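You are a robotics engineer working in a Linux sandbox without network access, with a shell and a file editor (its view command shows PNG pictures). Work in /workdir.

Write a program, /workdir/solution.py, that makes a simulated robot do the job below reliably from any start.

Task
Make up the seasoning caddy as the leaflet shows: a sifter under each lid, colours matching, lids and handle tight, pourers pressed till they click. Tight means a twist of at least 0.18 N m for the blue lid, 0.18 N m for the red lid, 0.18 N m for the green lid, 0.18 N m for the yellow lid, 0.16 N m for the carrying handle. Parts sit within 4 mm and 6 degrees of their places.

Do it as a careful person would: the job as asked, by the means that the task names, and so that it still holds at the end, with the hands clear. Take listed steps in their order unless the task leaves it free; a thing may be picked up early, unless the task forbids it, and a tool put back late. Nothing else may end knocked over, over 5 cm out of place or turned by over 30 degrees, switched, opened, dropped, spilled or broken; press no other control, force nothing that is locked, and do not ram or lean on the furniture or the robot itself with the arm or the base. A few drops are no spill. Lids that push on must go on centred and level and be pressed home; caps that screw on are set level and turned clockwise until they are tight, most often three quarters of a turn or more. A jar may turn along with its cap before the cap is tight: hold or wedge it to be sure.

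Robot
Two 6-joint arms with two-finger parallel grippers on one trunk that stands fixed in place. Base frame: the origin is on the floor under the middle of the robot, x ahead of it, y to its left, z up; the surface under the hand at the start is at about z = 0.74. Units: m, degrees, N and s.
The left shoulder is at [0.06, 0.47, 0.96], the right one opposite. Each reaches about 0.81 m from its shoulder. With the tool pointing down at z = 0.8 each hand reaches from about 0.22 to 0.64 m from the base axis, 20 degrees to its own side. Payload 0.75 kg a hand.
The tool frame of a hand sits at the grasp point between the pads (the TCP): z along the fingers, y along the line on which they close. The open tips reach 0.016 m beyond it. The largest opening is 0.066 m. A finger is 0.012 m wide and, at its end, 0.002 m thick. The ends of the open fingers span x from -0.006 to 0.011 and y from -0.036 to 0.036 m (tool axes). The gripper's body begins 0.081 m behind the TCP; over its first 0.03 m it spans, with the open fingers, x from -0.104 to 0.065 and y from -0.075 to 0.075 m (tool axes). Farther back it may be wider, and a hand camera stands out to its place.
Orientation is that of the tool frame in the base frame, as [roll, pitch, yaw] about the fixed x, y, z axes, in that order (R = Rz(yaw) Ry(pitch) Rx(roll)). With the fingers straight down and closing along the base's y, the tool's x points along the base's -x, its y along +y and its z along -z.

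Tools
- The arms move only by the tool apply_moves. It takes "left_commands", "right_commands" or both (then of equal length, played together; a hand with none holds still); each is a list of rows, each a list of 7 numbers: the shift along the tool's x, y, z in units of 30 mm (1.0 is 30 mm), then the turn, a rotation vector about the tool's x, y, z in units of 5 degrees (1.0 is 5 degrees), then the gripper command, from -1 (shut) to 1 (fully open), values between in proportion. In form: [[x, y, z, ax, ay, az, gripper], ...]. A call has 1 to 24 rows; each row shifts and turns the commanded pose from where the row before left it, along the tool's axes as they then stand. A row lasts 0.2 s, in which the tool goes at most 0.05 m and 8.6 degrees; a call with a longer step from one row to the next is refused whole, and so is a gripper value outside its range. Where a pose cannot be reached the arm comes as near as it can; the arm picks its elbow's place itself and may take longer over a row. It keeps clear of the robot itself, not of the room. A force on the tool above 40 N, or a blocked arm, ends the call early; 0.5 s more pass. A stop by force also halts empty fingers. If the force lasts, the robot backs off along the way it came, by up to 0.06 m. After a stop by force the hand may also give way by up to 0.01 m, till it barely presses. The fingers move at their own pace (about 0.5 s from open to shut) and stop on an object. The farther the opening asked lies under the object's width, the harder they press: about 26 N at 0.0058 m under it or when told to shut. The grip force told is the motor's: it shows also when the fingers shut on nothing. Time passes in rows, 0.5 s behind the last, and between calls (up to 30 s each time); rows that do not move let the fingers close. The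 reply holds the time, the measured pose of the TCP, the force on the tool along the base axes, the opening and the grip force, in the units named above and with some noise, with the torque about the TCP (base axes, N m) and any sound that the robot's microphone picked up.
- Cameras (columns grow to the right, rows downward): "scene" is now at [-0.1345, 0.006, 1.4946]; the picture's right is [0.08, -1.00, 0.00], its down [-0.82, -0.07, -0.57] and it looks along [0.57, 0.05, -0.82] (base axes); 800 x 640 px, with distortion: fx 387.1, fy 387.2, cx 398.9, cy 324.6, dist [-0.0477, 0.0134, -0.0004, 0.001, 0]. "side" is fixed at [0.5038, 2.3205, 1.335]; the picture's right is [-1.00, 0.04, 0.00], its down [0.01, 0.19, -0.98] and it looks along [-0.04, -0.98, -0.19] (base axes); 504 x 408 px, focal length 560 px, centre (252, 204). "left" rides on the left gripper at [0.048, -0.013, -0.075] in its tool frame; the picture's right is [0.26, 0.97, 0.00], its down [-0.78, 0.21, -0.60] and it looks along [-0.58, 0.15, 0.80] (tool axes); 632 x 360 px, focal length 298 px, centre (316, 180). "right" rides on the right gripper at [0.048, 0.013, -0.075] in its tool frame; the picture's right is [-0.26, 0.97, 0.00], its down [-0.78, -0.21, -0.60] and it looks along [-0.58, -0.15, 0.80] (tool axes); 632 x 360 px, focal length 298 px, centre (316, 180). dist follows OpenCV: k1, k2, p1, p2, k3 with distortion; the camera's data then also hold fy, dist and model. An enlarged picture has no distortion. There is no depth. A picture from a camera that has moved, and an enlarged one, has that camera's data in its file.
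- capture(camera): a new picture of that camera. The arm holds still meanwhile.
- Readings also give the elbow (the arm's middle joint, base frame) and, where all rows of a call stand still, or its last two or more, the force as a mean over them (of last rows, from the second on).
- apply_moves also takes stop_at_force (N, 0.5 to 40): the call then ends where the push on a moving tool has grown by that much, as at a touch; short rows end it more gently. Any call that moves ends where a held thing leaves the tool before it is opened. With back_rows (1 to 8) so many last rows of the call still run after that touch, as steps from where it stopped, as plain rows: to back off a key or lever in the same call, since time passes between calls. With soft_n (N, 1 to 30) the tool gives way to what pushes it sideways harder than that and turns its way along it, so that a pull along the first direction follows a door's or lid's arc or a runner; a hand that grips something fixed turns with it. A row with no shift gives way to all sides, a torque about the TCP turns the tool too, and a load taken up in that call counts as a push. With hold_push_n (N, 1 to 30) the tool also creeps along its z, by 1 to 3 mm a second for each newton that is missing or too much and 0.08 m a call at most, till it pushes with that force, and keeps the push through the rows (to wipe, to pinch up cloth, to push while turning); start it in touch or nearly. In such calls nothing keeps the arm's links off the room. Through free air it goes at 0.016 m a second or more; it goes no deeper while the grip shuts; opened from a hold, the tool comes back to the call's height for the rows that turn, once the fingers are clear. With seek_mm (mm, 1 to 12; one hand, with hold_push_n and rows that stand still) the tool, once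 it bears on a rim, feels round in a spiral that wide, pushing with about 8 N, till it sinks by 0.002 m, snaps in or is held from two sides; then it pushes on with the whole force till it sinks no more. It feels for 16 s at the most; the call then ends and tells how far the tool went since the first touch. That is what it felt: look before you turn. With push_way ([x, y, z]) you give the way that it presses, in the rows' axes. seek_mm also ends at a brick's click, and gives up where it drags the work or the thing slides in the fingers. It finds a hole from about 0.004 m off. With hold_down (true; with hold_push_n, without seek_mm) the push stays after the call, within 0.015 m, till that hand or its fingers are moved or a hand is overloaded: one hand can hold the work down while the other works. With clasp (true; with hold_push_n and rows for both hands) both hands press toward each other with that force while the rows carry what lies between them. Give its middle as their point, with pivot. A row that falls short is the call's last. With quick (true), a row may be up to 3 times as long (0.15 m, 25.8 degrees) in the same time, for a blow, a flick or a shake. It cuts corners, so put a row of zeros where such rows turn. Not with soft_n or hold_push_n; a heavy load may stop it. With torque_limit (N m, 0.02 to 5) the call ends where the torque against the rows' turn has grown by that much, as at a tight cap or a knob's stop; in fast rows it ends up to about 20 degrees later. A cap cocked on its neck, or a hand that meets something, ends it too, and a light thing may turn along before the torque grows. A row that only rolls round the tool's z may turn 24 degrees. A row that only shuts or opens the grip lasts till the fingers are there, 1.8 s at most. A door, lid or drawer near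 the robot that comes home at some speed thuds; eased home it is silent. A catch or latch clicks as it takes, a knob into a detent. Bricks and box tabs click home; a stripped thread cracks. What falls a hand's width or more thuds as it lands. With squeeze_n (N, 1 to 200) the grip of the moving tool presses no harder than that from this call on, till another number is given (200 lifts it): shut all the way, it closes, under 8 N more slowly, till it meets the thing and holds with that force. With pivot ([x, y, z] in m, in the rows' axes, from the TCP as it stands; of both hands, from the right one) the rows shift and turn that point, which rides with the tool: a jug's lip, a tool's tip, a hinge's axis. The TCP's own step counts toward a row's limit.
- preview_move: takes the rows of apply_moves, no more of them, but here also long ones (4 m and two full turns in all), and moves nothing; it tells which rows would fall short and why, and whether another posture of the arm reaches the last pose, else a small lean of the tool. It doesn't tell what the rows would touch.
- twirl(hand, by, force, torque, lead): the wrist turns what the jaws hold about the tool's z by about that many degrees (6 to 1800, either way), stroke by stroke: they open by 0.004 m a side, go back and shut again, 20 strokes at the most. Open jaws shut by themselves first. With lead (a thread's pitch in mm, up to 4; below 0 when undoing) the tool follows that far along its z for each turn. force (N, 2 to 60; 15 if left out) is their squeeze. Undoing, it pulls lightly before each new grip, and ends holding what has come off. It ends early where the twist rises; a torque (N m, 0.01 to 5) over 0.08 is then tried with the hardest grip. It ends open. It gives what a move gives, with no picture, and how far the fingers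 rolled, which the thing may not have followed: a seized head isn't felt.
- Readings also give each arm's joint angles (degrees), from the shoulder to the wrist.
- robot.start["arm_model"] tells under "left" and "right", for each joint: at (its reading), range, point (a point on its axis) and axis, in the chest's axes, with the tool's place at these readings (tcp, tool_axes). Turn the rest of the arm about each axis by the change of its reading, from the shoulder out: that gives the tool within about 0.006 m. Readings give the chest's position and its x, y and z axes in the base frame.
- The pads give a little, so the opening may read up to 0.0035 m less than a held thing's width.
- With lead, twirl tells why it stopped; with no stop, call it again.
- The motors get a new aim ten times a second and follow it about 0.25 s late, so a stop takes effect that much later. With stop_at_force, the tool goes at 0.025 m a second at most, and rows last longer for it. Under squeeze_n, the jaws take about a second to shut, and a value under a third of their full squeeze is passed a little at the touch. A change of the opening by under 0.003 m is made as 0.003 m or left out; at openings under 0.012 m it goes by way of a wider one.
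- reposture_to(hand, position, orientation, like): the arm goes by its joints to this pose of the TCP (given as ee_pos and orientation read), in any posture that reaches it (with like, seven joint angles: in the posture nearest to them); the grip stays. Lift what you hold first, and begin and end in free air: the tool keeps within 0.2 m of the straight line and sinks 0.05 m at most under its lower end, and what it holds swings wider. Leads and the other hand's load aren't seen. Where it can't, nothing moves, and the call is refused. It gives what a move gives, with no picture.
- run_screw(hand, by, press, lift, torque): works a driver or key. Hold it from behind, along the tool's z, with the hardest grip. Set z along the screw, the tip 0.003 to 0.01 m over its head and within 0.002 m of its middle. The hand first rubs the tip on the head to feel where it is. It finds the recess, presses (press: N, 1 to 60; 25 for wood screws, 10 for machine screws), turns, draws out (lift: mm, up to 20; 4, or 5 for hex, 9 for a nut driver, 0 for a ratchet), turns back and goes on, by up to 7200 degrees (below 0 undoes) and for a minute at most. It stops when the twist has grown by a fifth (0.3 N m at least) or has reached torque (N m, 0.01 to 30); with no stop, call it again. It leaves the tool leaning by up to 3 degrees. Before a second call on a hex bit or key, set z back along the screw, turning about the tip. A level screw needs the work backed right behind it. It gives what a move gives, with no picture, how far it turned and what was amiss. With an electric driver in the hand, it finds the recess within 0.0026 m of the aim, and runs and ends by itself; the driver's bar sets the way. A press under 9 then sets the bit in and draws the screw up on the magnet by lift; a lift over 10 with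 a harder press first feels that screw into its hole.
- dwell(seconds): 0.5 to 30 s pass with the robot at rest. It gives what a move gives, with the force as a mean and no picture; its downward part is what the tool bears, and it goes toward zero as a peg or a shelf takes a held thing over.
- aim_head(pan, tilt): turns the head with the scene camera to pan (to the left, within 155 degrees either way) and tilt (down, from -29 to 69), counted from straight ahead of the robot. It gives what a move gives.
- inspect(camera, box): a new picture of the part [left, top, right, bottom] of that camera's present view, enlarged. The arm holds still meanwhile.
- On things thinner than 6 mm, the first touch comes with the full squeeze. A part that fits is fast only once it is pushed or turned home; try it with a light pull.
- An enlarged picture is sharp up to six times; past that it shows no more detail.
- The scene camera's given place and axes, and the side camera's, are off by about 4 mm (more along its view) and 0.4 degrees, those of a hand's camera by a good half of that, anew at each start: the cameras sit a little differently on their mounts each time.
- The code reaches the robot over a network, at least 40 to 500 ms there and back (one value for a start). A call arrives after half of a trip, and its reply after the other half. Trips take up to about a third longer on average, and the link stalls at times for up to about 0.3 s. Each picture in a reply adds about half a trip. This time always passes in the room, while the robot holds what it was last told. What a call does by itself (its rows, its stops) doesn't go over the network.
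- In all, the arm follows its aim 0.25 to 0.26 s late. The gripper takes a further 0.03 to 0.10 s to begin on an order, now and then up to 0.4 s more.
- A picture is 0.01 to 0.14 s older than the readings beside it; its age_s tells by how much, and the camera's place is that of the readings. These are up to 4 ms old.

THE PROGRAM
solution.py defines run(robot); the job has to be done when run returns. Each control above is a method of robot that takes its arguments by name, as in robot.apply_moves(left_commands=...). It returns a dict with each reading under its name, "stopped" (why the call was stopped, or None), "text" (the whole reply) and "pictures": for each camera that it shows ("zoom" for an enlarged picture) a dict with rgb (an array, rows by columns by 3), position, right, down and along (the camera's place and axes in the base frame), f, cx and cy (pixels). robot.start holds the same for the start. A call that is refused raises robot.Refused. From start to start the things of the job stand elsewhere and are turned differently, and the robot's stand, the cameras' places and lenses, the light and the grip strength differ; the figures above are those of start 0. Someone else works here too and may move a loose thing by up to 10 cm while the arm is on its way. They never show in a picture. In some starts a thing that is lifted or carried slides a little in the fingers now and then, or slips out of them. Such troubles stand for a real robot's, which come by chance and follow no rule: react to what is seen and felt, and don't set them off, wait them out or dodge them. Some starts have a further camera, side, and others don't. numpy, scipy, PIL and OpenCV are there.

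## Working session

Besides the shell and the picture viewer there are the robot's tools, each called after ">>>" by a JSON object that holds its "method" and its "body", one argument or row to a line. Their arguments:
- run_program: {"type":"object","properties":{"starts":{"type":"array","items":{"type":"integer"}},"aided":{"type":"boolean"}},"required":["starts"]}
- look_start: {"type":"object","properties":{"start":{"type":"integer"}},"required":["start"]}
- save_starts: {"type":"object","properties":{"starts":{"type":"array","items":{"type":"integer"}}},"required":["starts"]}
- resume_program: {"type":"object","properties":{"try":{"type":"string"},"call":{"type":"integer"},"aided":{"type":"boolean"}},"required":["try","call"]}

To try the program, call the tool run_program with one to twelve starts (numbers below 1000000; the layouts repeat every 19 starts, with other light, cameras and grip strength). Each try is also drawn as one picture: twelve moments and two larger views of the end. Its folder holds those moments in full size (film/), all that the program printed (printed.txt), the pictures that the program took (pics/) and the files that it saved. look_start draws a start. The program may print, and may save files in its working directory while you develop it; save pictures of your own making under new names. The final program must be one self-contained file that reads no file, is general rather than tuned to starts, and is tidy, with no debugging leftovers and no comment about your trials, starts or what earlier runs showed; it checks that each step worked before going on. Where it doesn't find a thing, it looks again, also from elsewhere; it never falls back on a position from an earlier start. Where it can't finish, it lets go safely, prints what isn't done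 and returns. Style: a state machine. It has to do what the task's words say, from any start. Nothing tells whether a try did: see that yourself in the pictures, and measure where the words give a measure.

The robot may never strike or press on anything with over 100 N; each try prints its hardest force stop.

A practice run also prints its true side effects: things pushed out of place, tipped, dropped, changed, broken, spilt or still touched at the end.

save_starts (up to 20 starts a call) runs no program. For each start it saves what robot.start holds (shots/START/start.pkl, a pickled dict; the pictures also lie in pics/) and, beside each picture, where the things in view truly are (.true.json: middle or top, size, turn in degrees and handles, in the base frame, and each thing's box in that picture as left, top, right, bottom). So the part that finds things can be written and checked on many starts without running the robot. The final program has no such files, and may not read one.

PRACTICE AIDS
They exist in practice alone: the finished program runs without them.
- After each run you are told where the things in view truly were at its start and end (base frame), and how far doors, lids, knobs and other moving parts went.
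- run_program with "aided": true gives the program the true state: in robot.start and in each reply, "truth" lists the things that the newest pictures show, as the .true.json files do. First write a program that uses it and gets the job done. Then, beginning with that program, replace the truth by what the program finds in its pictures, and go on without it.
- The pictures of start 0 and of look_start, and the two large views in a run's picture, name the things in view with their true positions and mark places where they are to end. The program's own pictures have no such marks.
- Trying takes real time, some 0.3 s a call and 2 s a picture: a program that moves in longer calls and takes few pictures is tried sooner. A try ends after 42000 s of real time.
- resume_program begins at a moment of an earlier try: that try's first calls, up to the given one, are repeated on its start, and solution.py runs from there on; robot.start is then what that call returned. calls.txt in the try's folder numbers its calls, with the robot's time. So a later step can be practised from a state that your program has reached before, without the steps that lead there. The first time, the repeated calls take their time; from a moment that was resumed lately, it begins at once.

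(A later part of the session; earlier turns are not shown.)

View /workdir/tmp/m1.png

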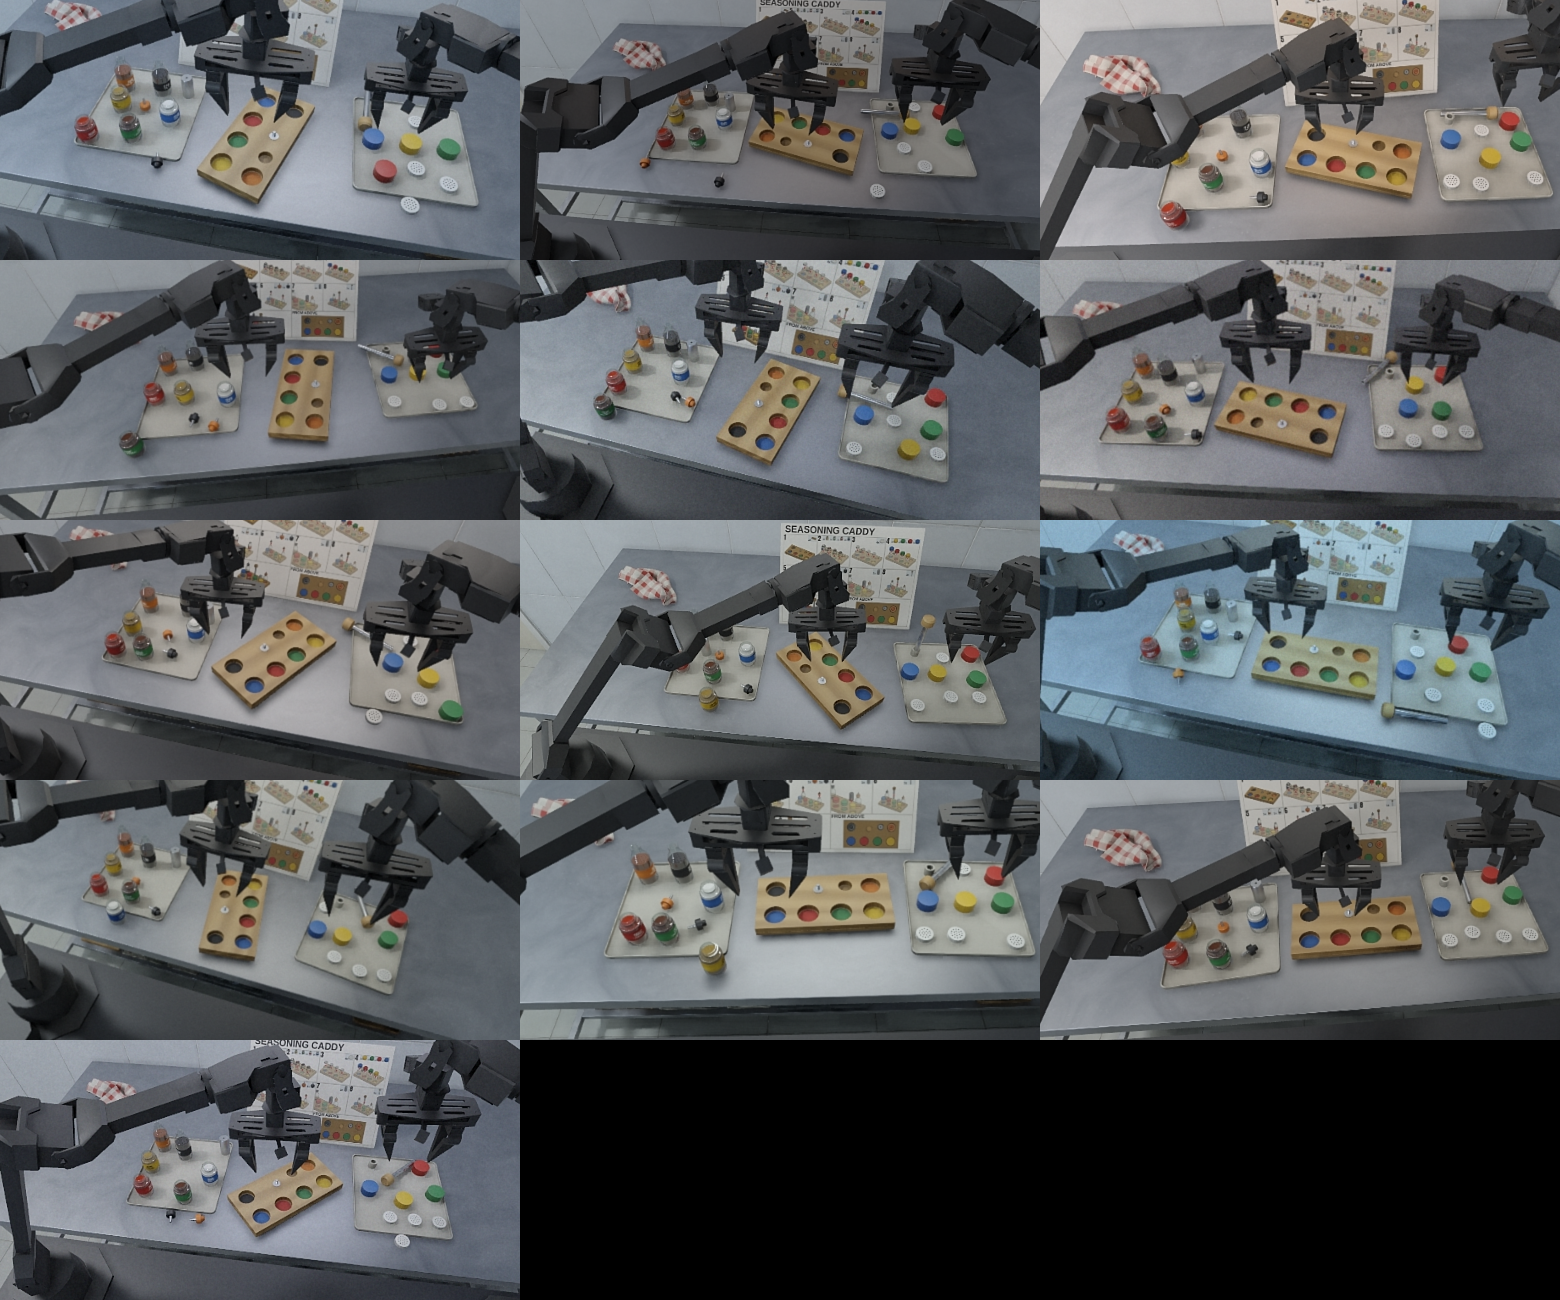

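```bash
cd /workdir; cat > solution.py <<'EOF'
import numpy as np, pickle
from PIL import Image
def run(robot):
    s=robot.start
    r=robot.reposture_to(hand='left',position=[0.25,0.62,1.05],orientation=[180,0,200])
    print(r['text'])
    r=robot.reposture_to(hand='right',position=[0.25,-0.62,1.05],orientation=[180,0,160])
    print(r['text'])
    r=robot.capture(camera='scene')
    print(r.keys())
    print(r.get('truth'))
    for box in ([365,118,545,250],[365,130,455,200],[450,130,540,200],[365,170,455,245],[450,170,540,245],[235,235,370,365],[500,245,635,370],[380,250,480,370],[495,245,560,310],[240,290,350,350]):
        r=robot.inspect(camera='scene',box=box)
        print({k:(v if k!='rgb' else v.shape) for k,v in r['pictures']['zoom'].items()})
EOF
```

```text
(no output)
```

>>> {"method": "run_program", "body": {
  "starts": [0],
  "aided": true
}}

```text
start 0: the program ran to its end; ended at 9 s after 13 calls; force stops 0; side effects: none; picture: runs/002_start0/film.png
truly, at the start (base frame, m): bamboo caddy middle [0.448, -0.01, 0.761], turned -170.0 degrees; salt jar middle [0.466, 0.286, 0.779], turned 54.0 degrees; sifter middle [0.468, -0.296, 0.749], turned -125.0 degrees; chilli jar middle [0.309, 0.276, 0.775], turned -66.0 degrees; sifter middle [0.37, -0.37, 0.749], turned 69.0 degrees; pepper jar middle [0.398, 0.29, 0.779], turned -90.0 degrees; sifter middle [0.372, -0.442, 0.749], turned 88.0 degrees; cumin jar middle [0.488, 0.375, 0.779], turned -90.0 degrees; sifter middle [0.328, -0.295, 0.745], turned 90.0 degrees; soy cruet middle [0.555, 0.277, 0.796], turned 126.0 degrees; vinegar cruet middle [0.561, 0.371, 0.796], turned -94.0 degrees; toothpick holder middle [0.555, 0.214, 0.774], turned -81.0 degrees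; blue lid middle [0.592, -0.358, 0.755], turned -87.0 degrees; red lid middle [0.573, -0.435, 0.755], turned -90.0 degrees; green lid middle [0.488, -0.435, 0.755], turned -90.0 degrees; yellow lid middle [0.515, -0.372, 0.755], turned 86.0 degrees
truly, at the end (base frame, m): bamboo caddy middle [0.448, -0.01, 0.761], turned -170.0 degrees; salt jar middle [0.466, 0.286, 0.779], turned 54.0 degrees; sifter middle [0.468, -0.296, 0.749], turned -125.0 degrees; chilli jar middle [0.309, 0.276, 0.775], turned -66.0 degrees; sifter middle [0.37, -0.37, 0.749], turned 69.0 degrees; pepper jar middle [0.398, 0.29, 0.779], turned -90.0 degrees; sifter middle [0.372, -0.442, 0.749], turned 88.0 degrees; cumin jar middle [0.488, 0.375, 0.779], turned -90.0 degrees; sifter middle [0.328, -0.295, 0.745], turned 90.0 degrees; soy cruet middle [0.555, 0.277, 0.796], turned 126.0 degrees; vinegar cruet middle [0.561, 0.371, 0.796], turned -94.0 degrees; toothpick holder middle [0.555, 0.214, 0.774], turned -81.0 degrees; blue lid middle [0.592, -0.358, 0.755], turned -87.0 degrees; red lid middle [0.573, -0.435, 0.755], turned -90.0 degrees; green lid middle [0.488, -0.435, 0.755], turned -90.0 degrees; yellow lid middle [0.515, -0.372, 0.755], turned 86.0 degrees
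([-0.8167, -0.0673, -0.5731]), 'along': array([ 0.5712,  0.0471, -0.8195]), 'f': 1692.6, 'cx': 150.5, 'cy': 942.7, 'age_s': 0.03, 'rgb': (640, 800, 3)}
{'position': array([-0.1345,  0.006 ,  1.4946]), 'right': array([ 0.0822, -0.9966,  0.    ]), 'down': array([-0.8167, -0.0674, -0.5731]), 'along': array([ 0.5712,  0.0471, -0.8195]), 'f': 3402.7, 'cx': 302.0, 'cy': 1734.9, 'age_s': 0.048, 'rgb': (640, 800, 3)}
{'position': array([-0.1345,  0.006 ,  1.4946]), 'right': array([ 0.0822, -0.9966,  0.    ]), 'down': array([-0.8167, -0.0674, -0.5731]), 'along': array([ 0.5712,  0.0471, -0.8195]), 'f': 3371.2, 'cx': -446.7, 'cy': 1725.4, 'age_s': 0.036, 'rgb': (640, 800, 3)}
{'position': array([-0.1345,  0.006 ,  1.4946]), 'right': array([ 0.0822, -0.9966,  0.    ]), 'down': array([-0.8167, -0.0674, -0.5731]), 'along': array([ 0.5712,  0.0471, -0.8195]), 'f': 3258.1, 'cx': 306.1, 'cy': 1310.7, 'age_s': 0.044, 'rgb': (640, 800, 3)}
{'position': array([-0.1345,  0.006 ,  1.4946]), 'right': array([ 0.0822, -0.9966,  0.    ]), 'down': array([-0.8167, -0.0674, -0.5731]), 'along': array([ 0.5712,  0.0471, -0.8195]), 'f': 3232.8, 'cx': -409.9, 'cy': 1306.2, 'age_s': 0.018, 'rgb': (640, 800, 3)}
{'position': array([-0.1345,  0.006 ,  1.4946]), 'right': array([ 0.0822, -0.9966,  0.    ]), 'down': array([-0.8167, -0.0674, -0.5731]), 'along': array([ 0.5712,  0.0471, -0.8195]), 'f': 1885.3, 'cx': 874.2, 'cy': 441.1, 'age_s': 0.05, 'rgb': (640, 800, 3)}
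{'position': array([-0.1345,  0.006 ,  1.4946]), 'right': array([ 0.0822, -0.9966,  0.    ]), 'down': array([-0.8167, -0.0674, -0.5731]), 'along': array([ 0.5712,  0.0471, -0.8195]), 'f': 1949.6, 'cx': -459.5, 'cy': 407.3, 'age_s': 0.048, 'rgb': (640, 800, 3)}
{'position': array([-0.1345,  0.006 ,  1.4946]), 'right': array([ 0.0822, -0.9966,  0.    ]), 'down': array([-0.8167, -0.0674, -0.5731]), 'along': array([ 0.5712,  0.0471, -0.8195]), 'f': 2058.5, 'cx': 234.1, 'cy': 397.9, 'age_s': 0.022, 'rgb': (640, 800, 3)}
{'position': array([-0.1345,  0.006 ,  1.4946]), 'right': array([ 0.0822, -0.9966,  0.    ]), 'down': array([-0.8167, -0.0674, -0.5731]), 'along': array([ 0.5712,  0.0471, -0.8195]), 'f': 3777.8, 'cx': -862.7, 'cy': 782.7, 'age_s': 0.044, 'rgb': (640, 800, 3)}
{'position': array([-0.1345,  0.006 ,  1.4946]), 'right': array([ 0.0822, -0.9966,  0.    ]), 'down': array([-0.8167, -0.0674, -0.5731]), 'along': array([ 0.5712,  0.0471, -0.8195]), 'f': 2779.4, 'cx': 1151.7, 'cy': 352.9, 'age_s': 0.042, 'rgb': (640, 800, 3)}
```

```bash
cd /workdir; ls runs/002_start0 runs/002_start0/*/; cut -c1-600 runs/002_start0/printed.txt | head -50; cat runs/002_start0/calls.txt
```

```text
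runs/002_start0:
calls.txt
film
film.png
pics
printed.txt
solution.py

runs/002_start0/film/:
00_0s.png
01_0s.png
02_0s.png
03_5s.png
04_5s.png
05_5s.png
06_5s.png
07_5s.png
08_5s.png
09_9s.png
10_9s.png
11_9s.png

runs/002_start0/pics/:
000_left.json
000_left.png
000_right.json
000_right.png
000_scene.json
000_scene.png
000_side.json
000_side.png
003_scene.json
003_scene.png
004_zoom.json
004_zoom.png
005_zoom.json
005_zoom.png
006_zoom.json
006_zoom.png
007_zoom.json
007_zoom.png
008_zoom.json
008_zoom.png
009_zoom.json
009_zoom.png
010_zoom.json
010_zoom.png
011_zoom.json
011_zoom.png
012_zoom.json
012_zoom.png
013_zoom.json
013_zoom.png
t: 2.7
left_ee_pos: [0.2509, 0.6194, 1.0466]
left_orientation: [-179.9, -0.9, -160.0]
left_force: [6.1, 2.8, 3.3]
left_ft_torque: [-0.01, 0.11, 0.13]
left_grip_width: 0.0659
left_grip_force: 0.0
left_joint angles: [-37.9, -21.4, 0.0, 114.3, -0.2, 88.0, -17.9]
left_elbow: [0.0171, 0.437, 1.261]
right_ee_pos: [0.411, -0.3317, 1.0499]
right_orientation: [-179.6, -1.1, -179.8]
right_force: [-1.2, 0.8, -0.6]
right_ft_torque: [-0.04, -0.1, -0.05]
right_grip_width: 0.0659
right_grip_force: 0.0
right_joint angles: [21.5, 4.2, 0.0, 86.8, 0.1, 90.2, 21.2]
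right_elbow: [0.1359, -0.44, 1.2548]
chest position: [-0.0001, 0.0002, 0.96]
chest axes: [[1.0, 0.0, 0.0], [0.0, 1.0, 0.0], [0.0, 0.0, 1.0]]
head pan, tilt: [4.7, 55.0]
t: 4.8
left_ee_pos: [0.2505, 0.6192, 1.0464]
left_orientation: [-179.9, -0.9, -160.0]
left_force: [6.4, 2.8, 3.7]
left_ft_torque: [-0.06, 0.1, 0.11]
left_grip_width: 0.0659
left_grip_force: 0.1
left_joint angles: [-37.9, -21.5, 0.0, 114.4, -0.2, 88.0, -17.9]
left_elbow: [0.0171, 0.437, 1.261]
right_ee_pos: [0.252, -0.6195, 1.046]
right_orientation: [179.7, -1.1, 160.0]
right_force: [5.8, -3.0, 3.2]
right_ft_torque: [0.06, 0.11, -0.12]
right_grip_width: 0.0659
right_grip_force: 0.0
right_joint angles: [-37.8, -21.1, 0.0, 114.1, -0.1, 88.2, -17.9]
right_elbow: [0.0191, -0.438, 1.2609]
chest position: [-0.0001, 0.0002, 0.96]
chest axes: [[1.0, -0.0001, 0.0], [0.0001, 1.0, 0.0], [0.0, 0.0, 1.0]]
head pan, tilt: [4.7, 55.0]
dict_keys(['stopped', 'text', 'taken', 'truth', 'pictures'])
[{'name': 'bamboo caddy', 'centre': [0.448, -0.01, 0.761], 'size': [0.3, 0.15, 0.042], 'yaw': -170.0, 'tilt': 0, 'foot_top_z': [0.74, 0.782]}, {'name': 'salt jar', 'centre': [0.466, 0.286, 0.779], 'size': [0.046, 0.046, 0.07], 'yaw': 54.0, 'tilt': 0, 'foot_top_z': [0.744, 0.814]}, {'name': 'sifter', 'centre': [0.468, -0.296, 0.749], 'size': [0.038, 0.038, 0.01], 'yaw': -125.0, 'tilt': 0, 'foot_top_z': [0.744, 0.754]}, {'name': 'chilli jar', 'centre': [0.309, 0.276, 0.775], 'size': [0.046, 0.046, 0.07], 'yaw': -66.0, 'tilt': 0, 'foot_top_z': [0.74, 0.81]}, {'name': 'sifter', 'centre': [0.37, -0
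{'position': array([-0.1345,  0.006 ,  1.4946]), 'right': array([ 0.0822, -0.9966,  0.    ]), 'down': array([-0.8167, -0.0673, -0.5731]), 'along': array([ 0.5712,  0.0471, -0.8195]), 'f': 1692.6, 'cx': 150.5, 'cy': 942.7, 'age_s': 0.03, 'rgb': (640, 800, 3)}
{'position': array([-0.1345,  0.006 ,  1.4946]), 'right': array([ 0.0822, -0.9966,  0.    ]), 'down': array([-0.8167, -0.0674, -0.5731]), 'along': array([ 0.5712,  0.0471, -0.8195]), 'f': 3402.7, 'cx': 302.0, 'cy': 1734.9, 'age_s': 0.048, 'rgb': (640, 800, 3)}
{'position': array([-0.1345,  0.006 ,  1.4946]), 'right': array([ 0.0822, -0.9966,  0.    ]), 'down': array([-0.8167, -0.0674, -0.5731]), 'along': array([ 0.5712,  0.0471, -0.8195]), 'f': 3371.2, 'cx': -446.7, 'cy': 1725.4, 'age_s': 0.036, 'rgb': (640, 800, 3)}
{'position': array([-0.1345,  0.006 ,  1.4946]), 'right': array([ 0.0822, -0.9966,  0.    ]), 'down': array([-0.8167, -0.0674, -0.5731]), 'along': array([ 0.5712,  0.0471, -0.8195]), 'f': 3258.1, 'cx': 306.1, 'cy': 1310.7, 'age_s': 0.044, 'rgb': (640, 800, 3)}
{'position': array([-0.1345,  0.006 ,  1.4946]), 'right': array([ 0.0822, -0.9966,  0.    ]), 'down': array([-0.8167, -0.0674, -0.5731]), 'along': array([ 0.5712,  0.0471, -0.8195]), 'f': 3232.8, 'cx': -409.9, 'cy': 1306.2, 'age_s': 0.018, 'rgb': (640, 800, 3)}
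{'position': array([-0.1345,  0.006 ,  1.4946]), 'right': array([ 0.0822, -0.9966,  0.    ]), 'down': array([-0.8167, -0.0674, -0.5731]), 'along': array([ 0.5712,  0.0471, -0.8195]), 'f': 1885.3, 'cx': 874.2, 'cy': 441.1, 'age_s': 0.05, 'rgb': (640, 800, 3)}
{'position': array([-0.1345,  0.006 ,  1.4946]), 'right': array([ 0.0822, -0.9966,  0.    ]), 'down': array([-0.8167, -0.0674, -0.5731]), 'along': array([ 0.5712,  0.0471, -0.8195]), 'f': 1949.6, 'cx': -459.5, 'cy': 407.3, 'age_s': 0.048, 'rgb': (640, 800, 3)}
{'position': array([-0.1345,  0.006 ,  1.4946]), 'right': array([ 0.0822, -0.9966,  0.    ]), 'down': array([-0.8167, -0.0674, -0.5731]), 'along': array([ 0.5712,  0.0471, -0.8195]), 'f': 2058.5, 'cx': 234.1, 'cy': 397.9, 'age_s': 0.022, 'rgb': (640, 800, 3)}
1 2.7 s reposture_to
2 4.8 s reposture_to
3 5.1 s capture
4 5.5 s inspect
5 5.9 s inspect
6 6.3 s inspect
7 6.7 s inspect
8 7.1 s inspect
9 7.5 s inspect
10 7.9 s inspect
11 8.3 s inspect
12 8.7 s inspect
13 9.1 s inspect
```

```bash
cd /workdir; cat > mont.py <<'EOF'
import sys
from PIL import Image, ImageDraw
def mont(files,out,cols=2,scale=1.0,label=True):
    ims=[Image.open(f).convert('RGB') if isinstance(f,str) else Image.fromarray(f) for f in files]
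    if scale!=1: ims=[i.resize((int(i.width*scale),int(i.height*scale)),Image.LANCZOS) for i in ims]
    w=max(i.width for i in ims);h=max(i.height for i in ims)
    rows=(len(ims)+cols-1)//cols
    W=Image.new('RGB',(w*cols,h*rows))
    for j,im in enumerate(ims):
        if label and isinstance(files[j],str): ImageDraw.Draw(im).text((3,3),files[j].split('/')[-1],fill=(255,255,0))
        W.paste(im,((j%cols)*w,(j//cols)*h))
    W.save(out)
if __name__=='__main__':
    mont(sys.argv[4:],sys.argv[1],int(sys.argv[2]),float(sys.argv[3]))
EOF
P=runs/002_start0/pics; python3 mont.py tmp/a.png 2 1 $P/00[5-8]_zoom.png;  python3 mont.py tmp/b.png 2 1 $P/009_zoom.png $P/01[0-3]_zoom.png $P/003_scene.png
```

```text
(no output)
```

View /workdir/tmp/a.png

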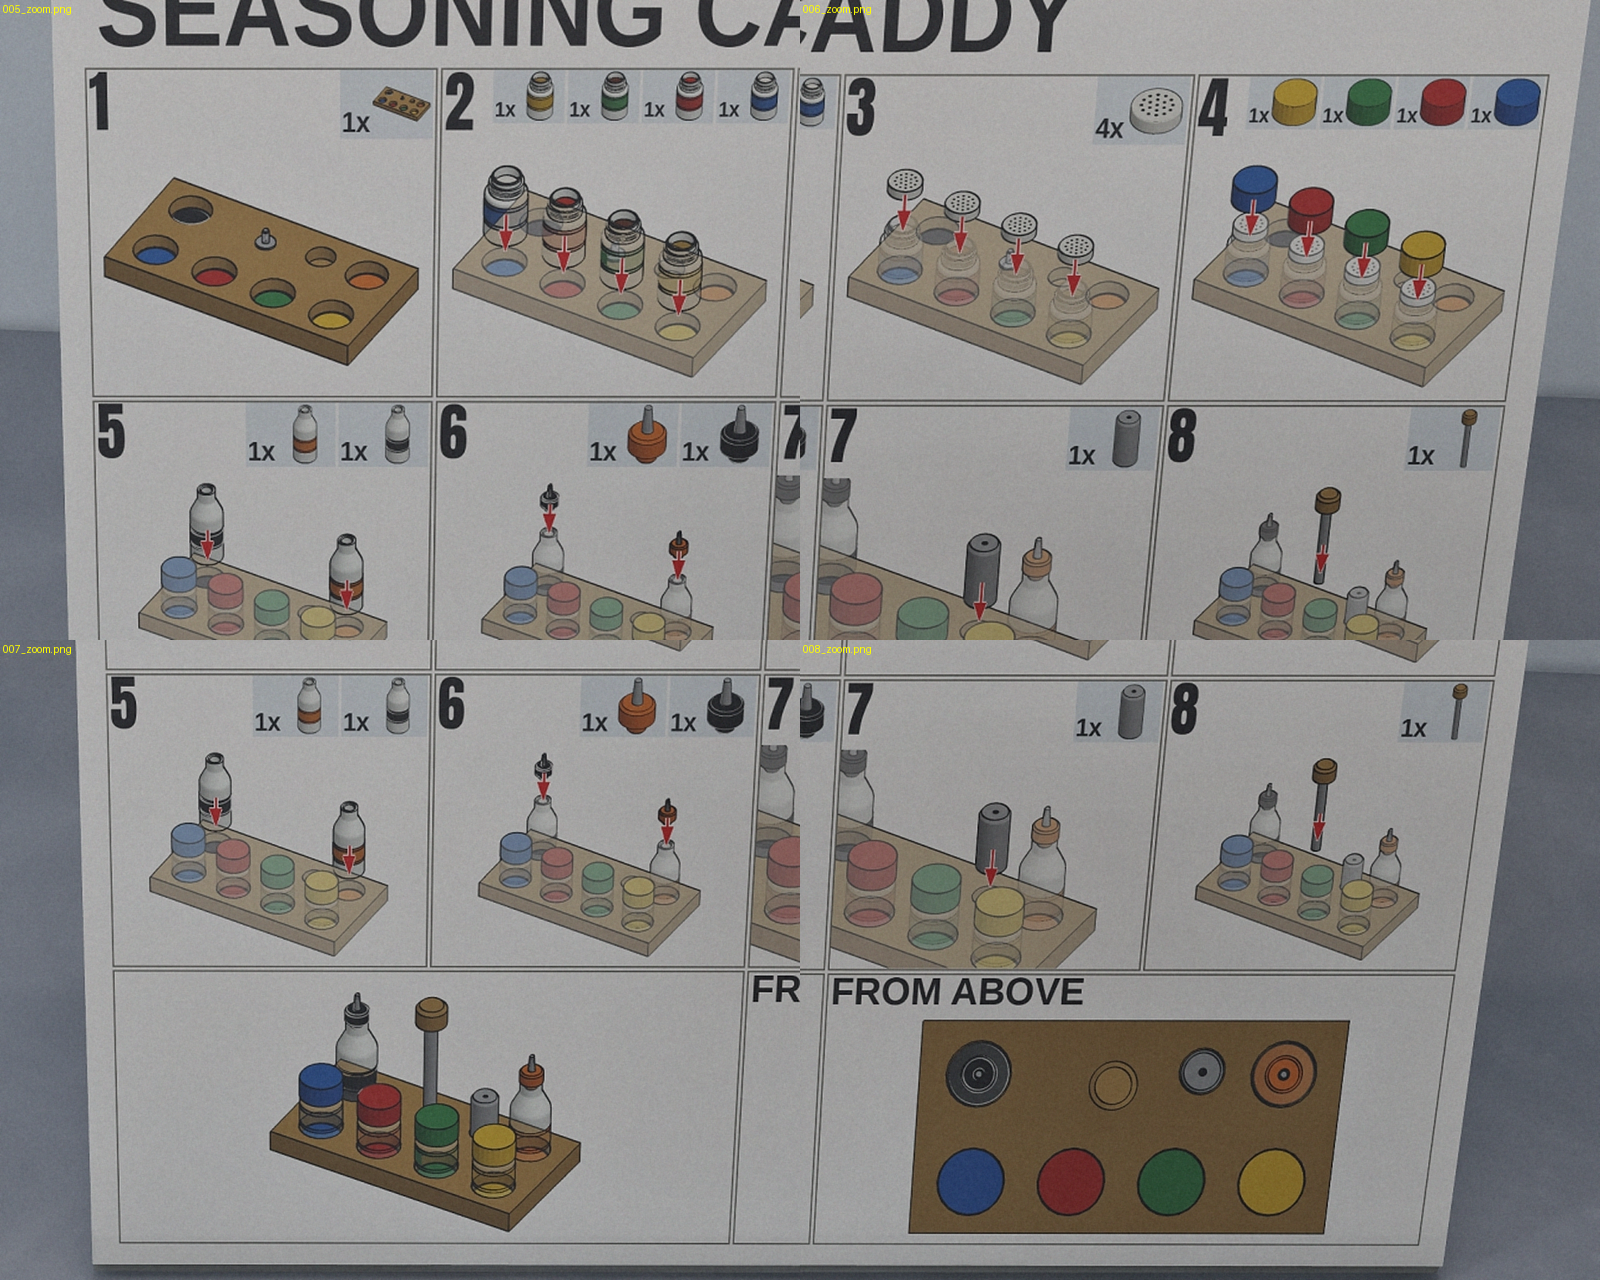

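View /workdir/tmp/b.png

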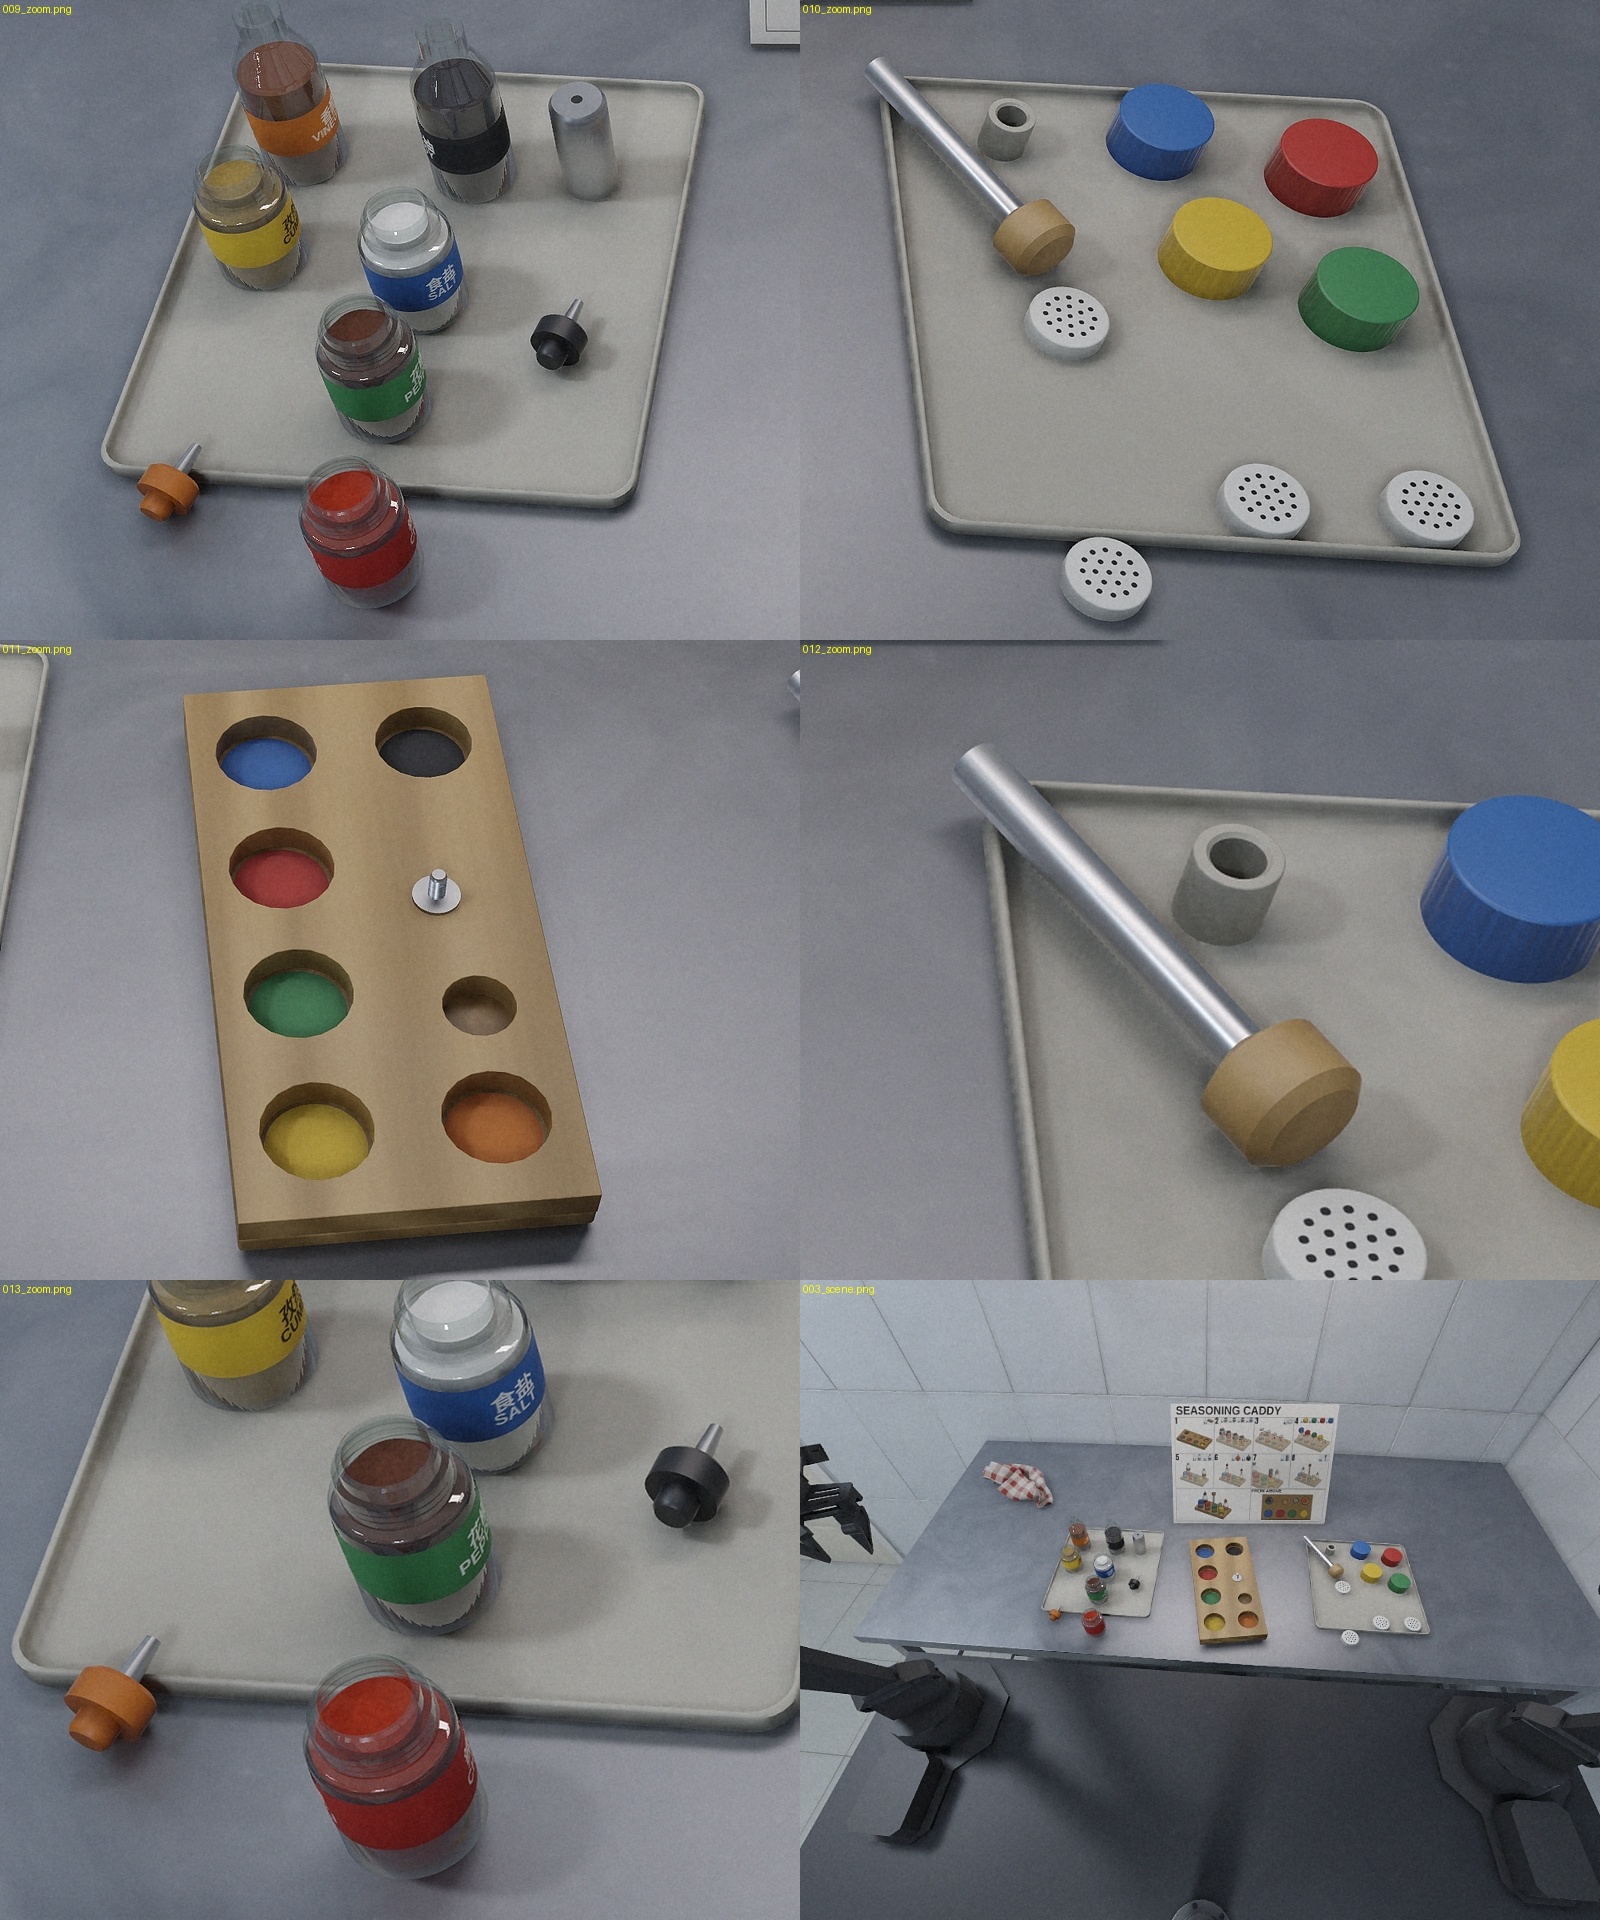

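```bash
cd /workdir; cat > truth.py <<'EOF'
import json,glob,numpy as np
def truth(i):
    th={}
    for f in glob.glob(f'/workdir/shots/{i}/pics/*.true.json'):
        for t in json.load(open(f))['things']:
            th[(t['name'],tuple(t['centre']))]=t
    return list(th.values())
EOF
python3 -c "
from truth import *
L=np.array([.06,.47]);R=np.array([.06,-.47])
for i in range(19):
    T=truth(i); c=[t for t in T if 'caddy' in t['name']][0]
    a=np.radians(c['yaw']); M=np.array([[np.cos(a),-np.sin(a)],[np.sin(a),np.cos(a)]])
    W=[(-.105,-.038),(-.035,-.038),(.035,-.038),(.105,-.038),(-.108,.038),(-.01,.032),(.053,.04),(.108,.038)]
    P=np.array(W)@M.T+c['centre'][:2]
    dl=np.linalg.norm(P-L,axis=1);dr=np.linalg.norm(P-R,axis=1)
    lefts=[np.linalg.norm(np.array(t['centre'][:2])-L) for t in T if t['name'].split()[-1] in('jar','cruet','holder')]
    rights=[np.linalg.norm(np.array(t['centre'][:2])-R) for t in T if t['name'].split()[-1] in('lid','sifter')]
    print(i,c['centre'][:2],c['yaw'],'L',(dl*100).round().astype(int),'R',(dr*100).round().astype(int),'parts L %.2f-%.2f R %.2f-%.2f'%(min(lefts),max(lefts),min(rights),max(rights)))
"
```

```text
0 [0.448, -0.01] -170.0 L [64 60 57 54 71 65 63 61] R [71 65 60 55 67 59 54 50] parts L 0.32-0.56 R 0.31-0.54
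1 [0.452, 0.16] -177.0 L [56 50 45 40 61 53 49 45] R [84 79 75 72 78 72 68 65] parts L 0.32-0.53 R 0.36-0.55
2 [0.433, 0.011] -126.0 L [54 55 57 59 61 62 65 66] R [71 64 57 50 72 62 56 50] parts L 0.33-0.57 R 0.35-0.56
3 [0.44, 0.164] 173.0 L [56 50 44 38 60 51 47 43] R [82 79 76 74 76 71 68 67] parts L 0.27-0.62 R 0.42-0.61
4 [0.447, 0.159] -161.0 L [53 49 45 41 59 53 51 48] R [84 79 74 69 80 73 67 63] parts L 0.26-0.61 R 0.31-0.60
5 [0.468, 0.01] -83.0 L [51 56 62 69 56 63 68 73] R [68 63 58 53 73 66 63 59] parts L 0.24-0.56 R 0.29-0.47
6 [0.492, 0.094] 162.0 L [66 59 53 46 69 59 54 49] R [79 76 74 72 72 68 66 64] parts L 0.37-0.57 R 0.39-0.59
7 [0.496, 0.026] 75.0 L [71 67 64 61 65 60 56 54] R [59 65 71 77 55 64 69 74] parts L 0.39-0.58 R 0.40-0.61
8 [0.424, -0.03] -107.0 L [53 57 61 66 59 64 68 72] R [66 59 52 46 69 59 54 49] parts L 0.24-0.55 R 0.29-0.46
9 [0.508, -0.017] 170.0 L [73 67 61 56 77 69 65 61] R [73 69 65 62 68 62 57 55] parts L 0.31-0.63 R 0.36-0.56
10 [0.447, 0.119] -13.0 L [46 51 57 63 41 50 55 60] R [64 66 68 71 71 73 76 78] parts L 0.27-0.52 R 0.40-0.58
11 [0.43, 0.138] 77.0 L [59 55 52 49 53 47 44 42] R [63 69 76 82 60 69 75 81] parts L 0.31-0.53 R 0.38-0.56
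12 [0.503, 0.072] -36.0 L [50 57 64 70 48 58 65 70] R [66 66 67 68 74 73 74 75] parts L 0.37-0.57 R 0.38-0.61
13 [0.448, -0.03] 41.0 L [68 67 67 67 61 60 59 60] R [48 55 62 69 49 58 65 70] parts L 0.33-0.55 R 0.36-0.51
14 [0.486, 0.068] -90.0 L [49 53 58 64 55 60 65 69] R [75 69 64 58 80 71 67 63] parts L 0.37-0.57 R 0.35-0.59
15 [0.494, 0.171] 8.0 L [49 53 58 63 42 50 54 59] R [68 72 77 82 74 79 84 88] parts L 0.31-0.58 R 0.42-0.67
16 [0.531, 0.006] -88.0 L [56 61 66 72 62 68 73 77] R [72 67 62 57 77 70 67 63] parts L 0.39-0.59 R 0.36-0.59
17 [0.457, -0.03] -89.0 L [53 59 65 70 58 65 70 75] R [65 59 54 49 70 62 58 55] parts L 0.35-0.57 R 0.34-0.54
18 [0.446, 0.024] -49.0 L [49 56 63 70 48 58 64 70] R [62 60 58 58 69 66 66 65] parts L 0.34-0.58 R 0.32-0.54
```

```bash
cd /workdir; cat > solution.py <<'EOF'
import numpy as np, pickle, time, os
from scipy.spatial.transform import Rotation as Rot
def pose(r,h): return np.array(r[h+'_ee_pos']), Rot.from_euler('xyz',r[h+'_orientation'],degrees=True).as_matrix()
def run(robot):
    log=[robot.start]
    print(os.getcwd())
    r=robot.reposture_to(hand='right',position=[0.25,-0.62,1.05],orientation=[180,0,160]); log.append(r)
    t=time.time()
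    for k in range(4):
        t=time.time()
        r=robot.apply_moves(left_commands=[[0,0,0,0,0,0,1]]); log.append(r)
        print(r['t'],r['left_ee_pos'],r['left_orientation'],r['left_force'],list(r.get('pictures',{})),time.time()-t)
    print(r['text']); print(r.keys())
    for row in ([0,0,1,0,0,0,1],[0,0,-1,0,0,0,1],[1,0,0,0,0,0,1],[-1,0,0,0,0,0,1],[0,1,0,0,0,0,1],[0,-1,0,0,0,0,1],[0,0,.1,0,0,0,1],[0,0,.1,0,0,0,1],[0,0,-.1,0,0,0,1],[0,0,-.1,0,0,0,1],[.05,0,0,0,0,0,1],[.05,0,0,0,0,0,1],[-.05,0,0,0,0,0,1],[-.05,0,0,0,0,0,1],[0,.05,0,0,0,0,1],[0,.05,0,0,0,0,1],[0,-.05,0,0,0,0,1],[0,-.05,0,0,0,0,1]):
        r=robot.apply_moves(left_commands=[row]); log.append(r)
        print(row,r['t'],r['left_ee_pos'],r['left_orientation'],r['left_force'])
    r=robot.preview_move(left_commands=[[-5,0,0,0,0,0,1]]); print(r)
    r=robot.capture(camera='left'); log.append(r)
    r=robot.apply_moves(left_commands=[[0,0,0,0,0,0,-1]]); log.append(r); print(r['text'])
    r=robot.capture(camera='left'); log.append(r)
    r=robot.inspect(camera='left',box=[260,60,380,130]); log.append(r)
    r=robot.inspect(camera='scene',box=[350,150,490,300]); log.append(r)
    r=robot.inspect(camera='side',box=[200,100,330,220]); log.append(r)
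    r=robot.reposture_to(hand='left',position=[0.35,0.05,0.95],orientation=[180,0,90]); log.append(r)
    r=robot.inspect(camera='scene',box=[320,150,460,300]); log.append(r)
    r=robot.inspect(camera='side',box=[200,100,330,220]); log.append(r)
    r=robot.reposture_to(hand='left',position=[0.35,0.05,0.95],orientation=[180,0,180]); log.append(r)
    r=robot.apply_moves(left_commands=[[0,0,0,0,0,0,1]]); log.append(r)
    pickle.dump([dict(x) for x in log],open('log.pkl','wb'))
EOF
```

```text
(no output)
```

>>> {"method": "run_program", "body": {
  "starts": [0]
}}

```text
start 0: the program ran to its end; ended at 35 s after 35 calls; force stops 0; side effects: none; picture: runs/003_start0/film.png
truly, at the start (base frame, m): bamboo caddy middle [0.448, -0.01, 0.761], turned -170.0 degrees; salt jar middle [0.466, 0.286, 0.779], turned 54.0 degrees; sifter middle [0.468, -0.296, 0.749], turned -125.0 degrees; chilli jar middle [0.309, 0.276, 0.775], turned -66.0 degrees; sifter middle [0.37, -0.37, 0.749], turned 69.0 degrees; pepper jar middle [0.398, 0.29, 0.779], turned -90.0 degrees; sifter middle [0.372, -0.442, 0.749], turned 88.0 degrees; cumin jar middle [0.488, 0.375, 0.779], turned -90.0 degrees; sifter middle [0.328, -0.295, 0.745], turned 90.0 degrees; soy cruet middle [0.555, 0.277, 0.796], turned 126.0 degrees; vinegar cruet middle [0.561, 0.371, 0.796], turned -94.0 degrees; toothpick holder middle [0.555, 0.214, 0.774], turned -81.0 degrees; blue lid middle [0.592, -0.358, 0.755], turned -87.0 degrees; red lid middle [0.573, -0.435, 0.755], turned -90.0 degrees; green lid middle [0.488, -0.435, 0.755], turned -90.0 degrees; yellow lid middle [0.515, -0.372, 0.755], turned 86.0 degrees
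truly, at the end (base frame, m): bamboo caddy middle [0.448, -0.01, 0.761], turned -170.0 degrees; salt jar middle [0.466, 0.286, 0.779], turned 54.0 degrees; sifter middle [0.468, -0.296, 0.749], turned -125.0 degrees; chilli jar middle [0.309, 0.276, 0.775], turned -66.0 degrees; sifter middle [0.37, -0.37, 0.749], turned 69.0 degrees; pepper jar middle [0.398, 0.29, 0.779], turned -90.0 degrees; sifter middle [0.372, -0.442, 0.749], turned 88.0 degrees; cumin jar middle [0.488, 0.375, 0.779], turned -90.0 degrees; sifter middle [0.328, -0.295, 0.745], turned 90.0 degrees; soy cruet middle [0.555, 0.277, 0.796], turned 126.0 degrees; vinegar cruet middle [0.561, 0.371, 0.796], turned -94.0 degrees; toothpick holder middle [0.555, 0.214, 0.774], turned -81.0 degrees; blue lid middle [0.592, -0.358, 0.755], turned -87.0 degrees; red lid middle [0.573, -0.435, 0.755], turned -90.0 degrees; green lid middle [0.488, -0.435, 0.755], turned -90.0 degrees; yellow lid middle [0.515, -0.372, 0.755], turned 86.0 degrees
 1] 10.9 [0.3515, 0.0452, 0.9489] [178.3, -1.0, 179.8] [9.8, -14.1, 1.5]
[0, -1, 0, 0, 0, 0, 1] 11.9 [0.3516, 0.02, 0.957] [178.8, -0.6, 179.5] [-9.3, 14.1, -3.5]
[0, 0, 0.1, 0, 0, 0, 1] 12.9 [0.3524, 0.0176, 0.9579] [179.2, -0.3, 179.5] [-0.8, 2.3, 1.8]
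[0, 0, 0.1, 0, 0, 0, 1] 13.8 [0.3528, 0.0171, 0.955] [179.4, -0.3, 179.5] [4.2, -3.9, 3.6]
[0, 0, -0.1, 0, 0, 0, 1] 14.8 [0.3518, 0.0183, 0.9547] [178.9, -0.6, 179.5] [-9.7, 14.8, -4.1]
[0, 0, -0.1, 0, 0, 0, 1] 15.8 [0.3516, 0.0188, 0.9562] [178.8, -0.6, 179.5] [-8.1, 14.4, -4.7]
[0.05, 0, 0, 0, 0, 0, 1] 16.8 [0.3517, 0.0188, 0.9562] [178.8, -0.6, 179.5] [-2.4, 6.3, -2.1]
[0.05, 0, 0, 0, 0, 0, 1] 17.7 [0.3518, 0.0185, 0.9562] [178.9, -0.6, 179.6] [4.8, -5.7, 2.5]
[-0.05, 0, 0, 0, 0, 0, 1] 18.7 [0.3517, 0.0185, 0.9561] [178.9, -0.6, 179.6] [-1.2, 3.2, -1.2]
[-0.05, 0, 0, 0, 0, 0, 1] 19.6 [0.3516, 0.0186, 0.9562] [178.8, -0.6, 179.6] [-6.8, 10.7, -2.6]
[0, 0.05, 0, 0, 0, 0, 1] 20.6 [0.3518, 0.0183, 0.9562] [178.9, -0.6, 179.6] [0.7, -0.3, 2.3]
[0, 0.05, 0, 0, 0, 0, 1] 21.6 [0.3516, 0.0187, 0.954] [178.8, -0.6, 179.6] [5.4, -7.8, 1.9]
[0, -0.05, 0, 0, 0, 0, 1] 22.6 [0.3512, 0.0191, 0.954] [178.6, -0.7, 179.6] [-4.6, 7.1, -3.1]
[0, -0.05, 0, 0, 0, 0, 1] 23.5 [0.3513, 0.0185, 0.9561] [178.7, -0.7, 179.6] [-9.6, 13.6, -4.1]
{'stopped': None, 'text': 'left hand would fall short: row 1 (row 1: the arm is stretched; short by 0.099 m and 0.0 degrees; no clear posture reaches the last pose from here)', 'left hand would fall short': 'row 1 (row 1: the arm is stretched; short by 0.099 m and 0.0 degrees; no clear posture reaches the last pose from here)', 'pictures': {}}
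t: 25.6
left_ee_pos: [0.3504, 0.0181, 0.9571]
left_orientation: [178.9, -0.9, 179.6]
left_force: [-8.6, 12.2, -2.7]
left_mean force: [-8.74, 13.04, -3.67]
left_ft_torque: [0.04, -0.08, -0.01]
left_grip_width: 0.0
left_grip_force: 19.7
left_joint angles: [57.2, 41.2, 0.0, 46.8, 0.2, 93.4, 56.8]
left_elbow: [0.1913, 0.266, 1.147]
right_ee_pos: [0.2503, -0.6194, 1.0457]
right_orientation: [179.7, -1.1, 160.0]
right_force: [3.3, -0.9, -0.2]
right_mean force: [2.67, -1.04, 0.18]
right_ft_torque: [0.01, -0.02, -0.07]
right_grip_width: 0.0659
right_grip_force: 0.1
right_joint angles: [-38.1, -21.3, 0.0, 114.3, -0.1, 88.2, -18.1]
right_elbow: [0.0178, -0.4369, 1.2611]
left joints allow a turn about the tool's z of: [230.0, -110.0]
chest position: [-0.0001, 0.0002, 0.96]
chest axes: [[1.0, 0.0, 0.0], [0.0, 1.0, 0.0], [0.0, 0.0, 1.0]]
head pan, tilt: [4.7, 55.0]
```

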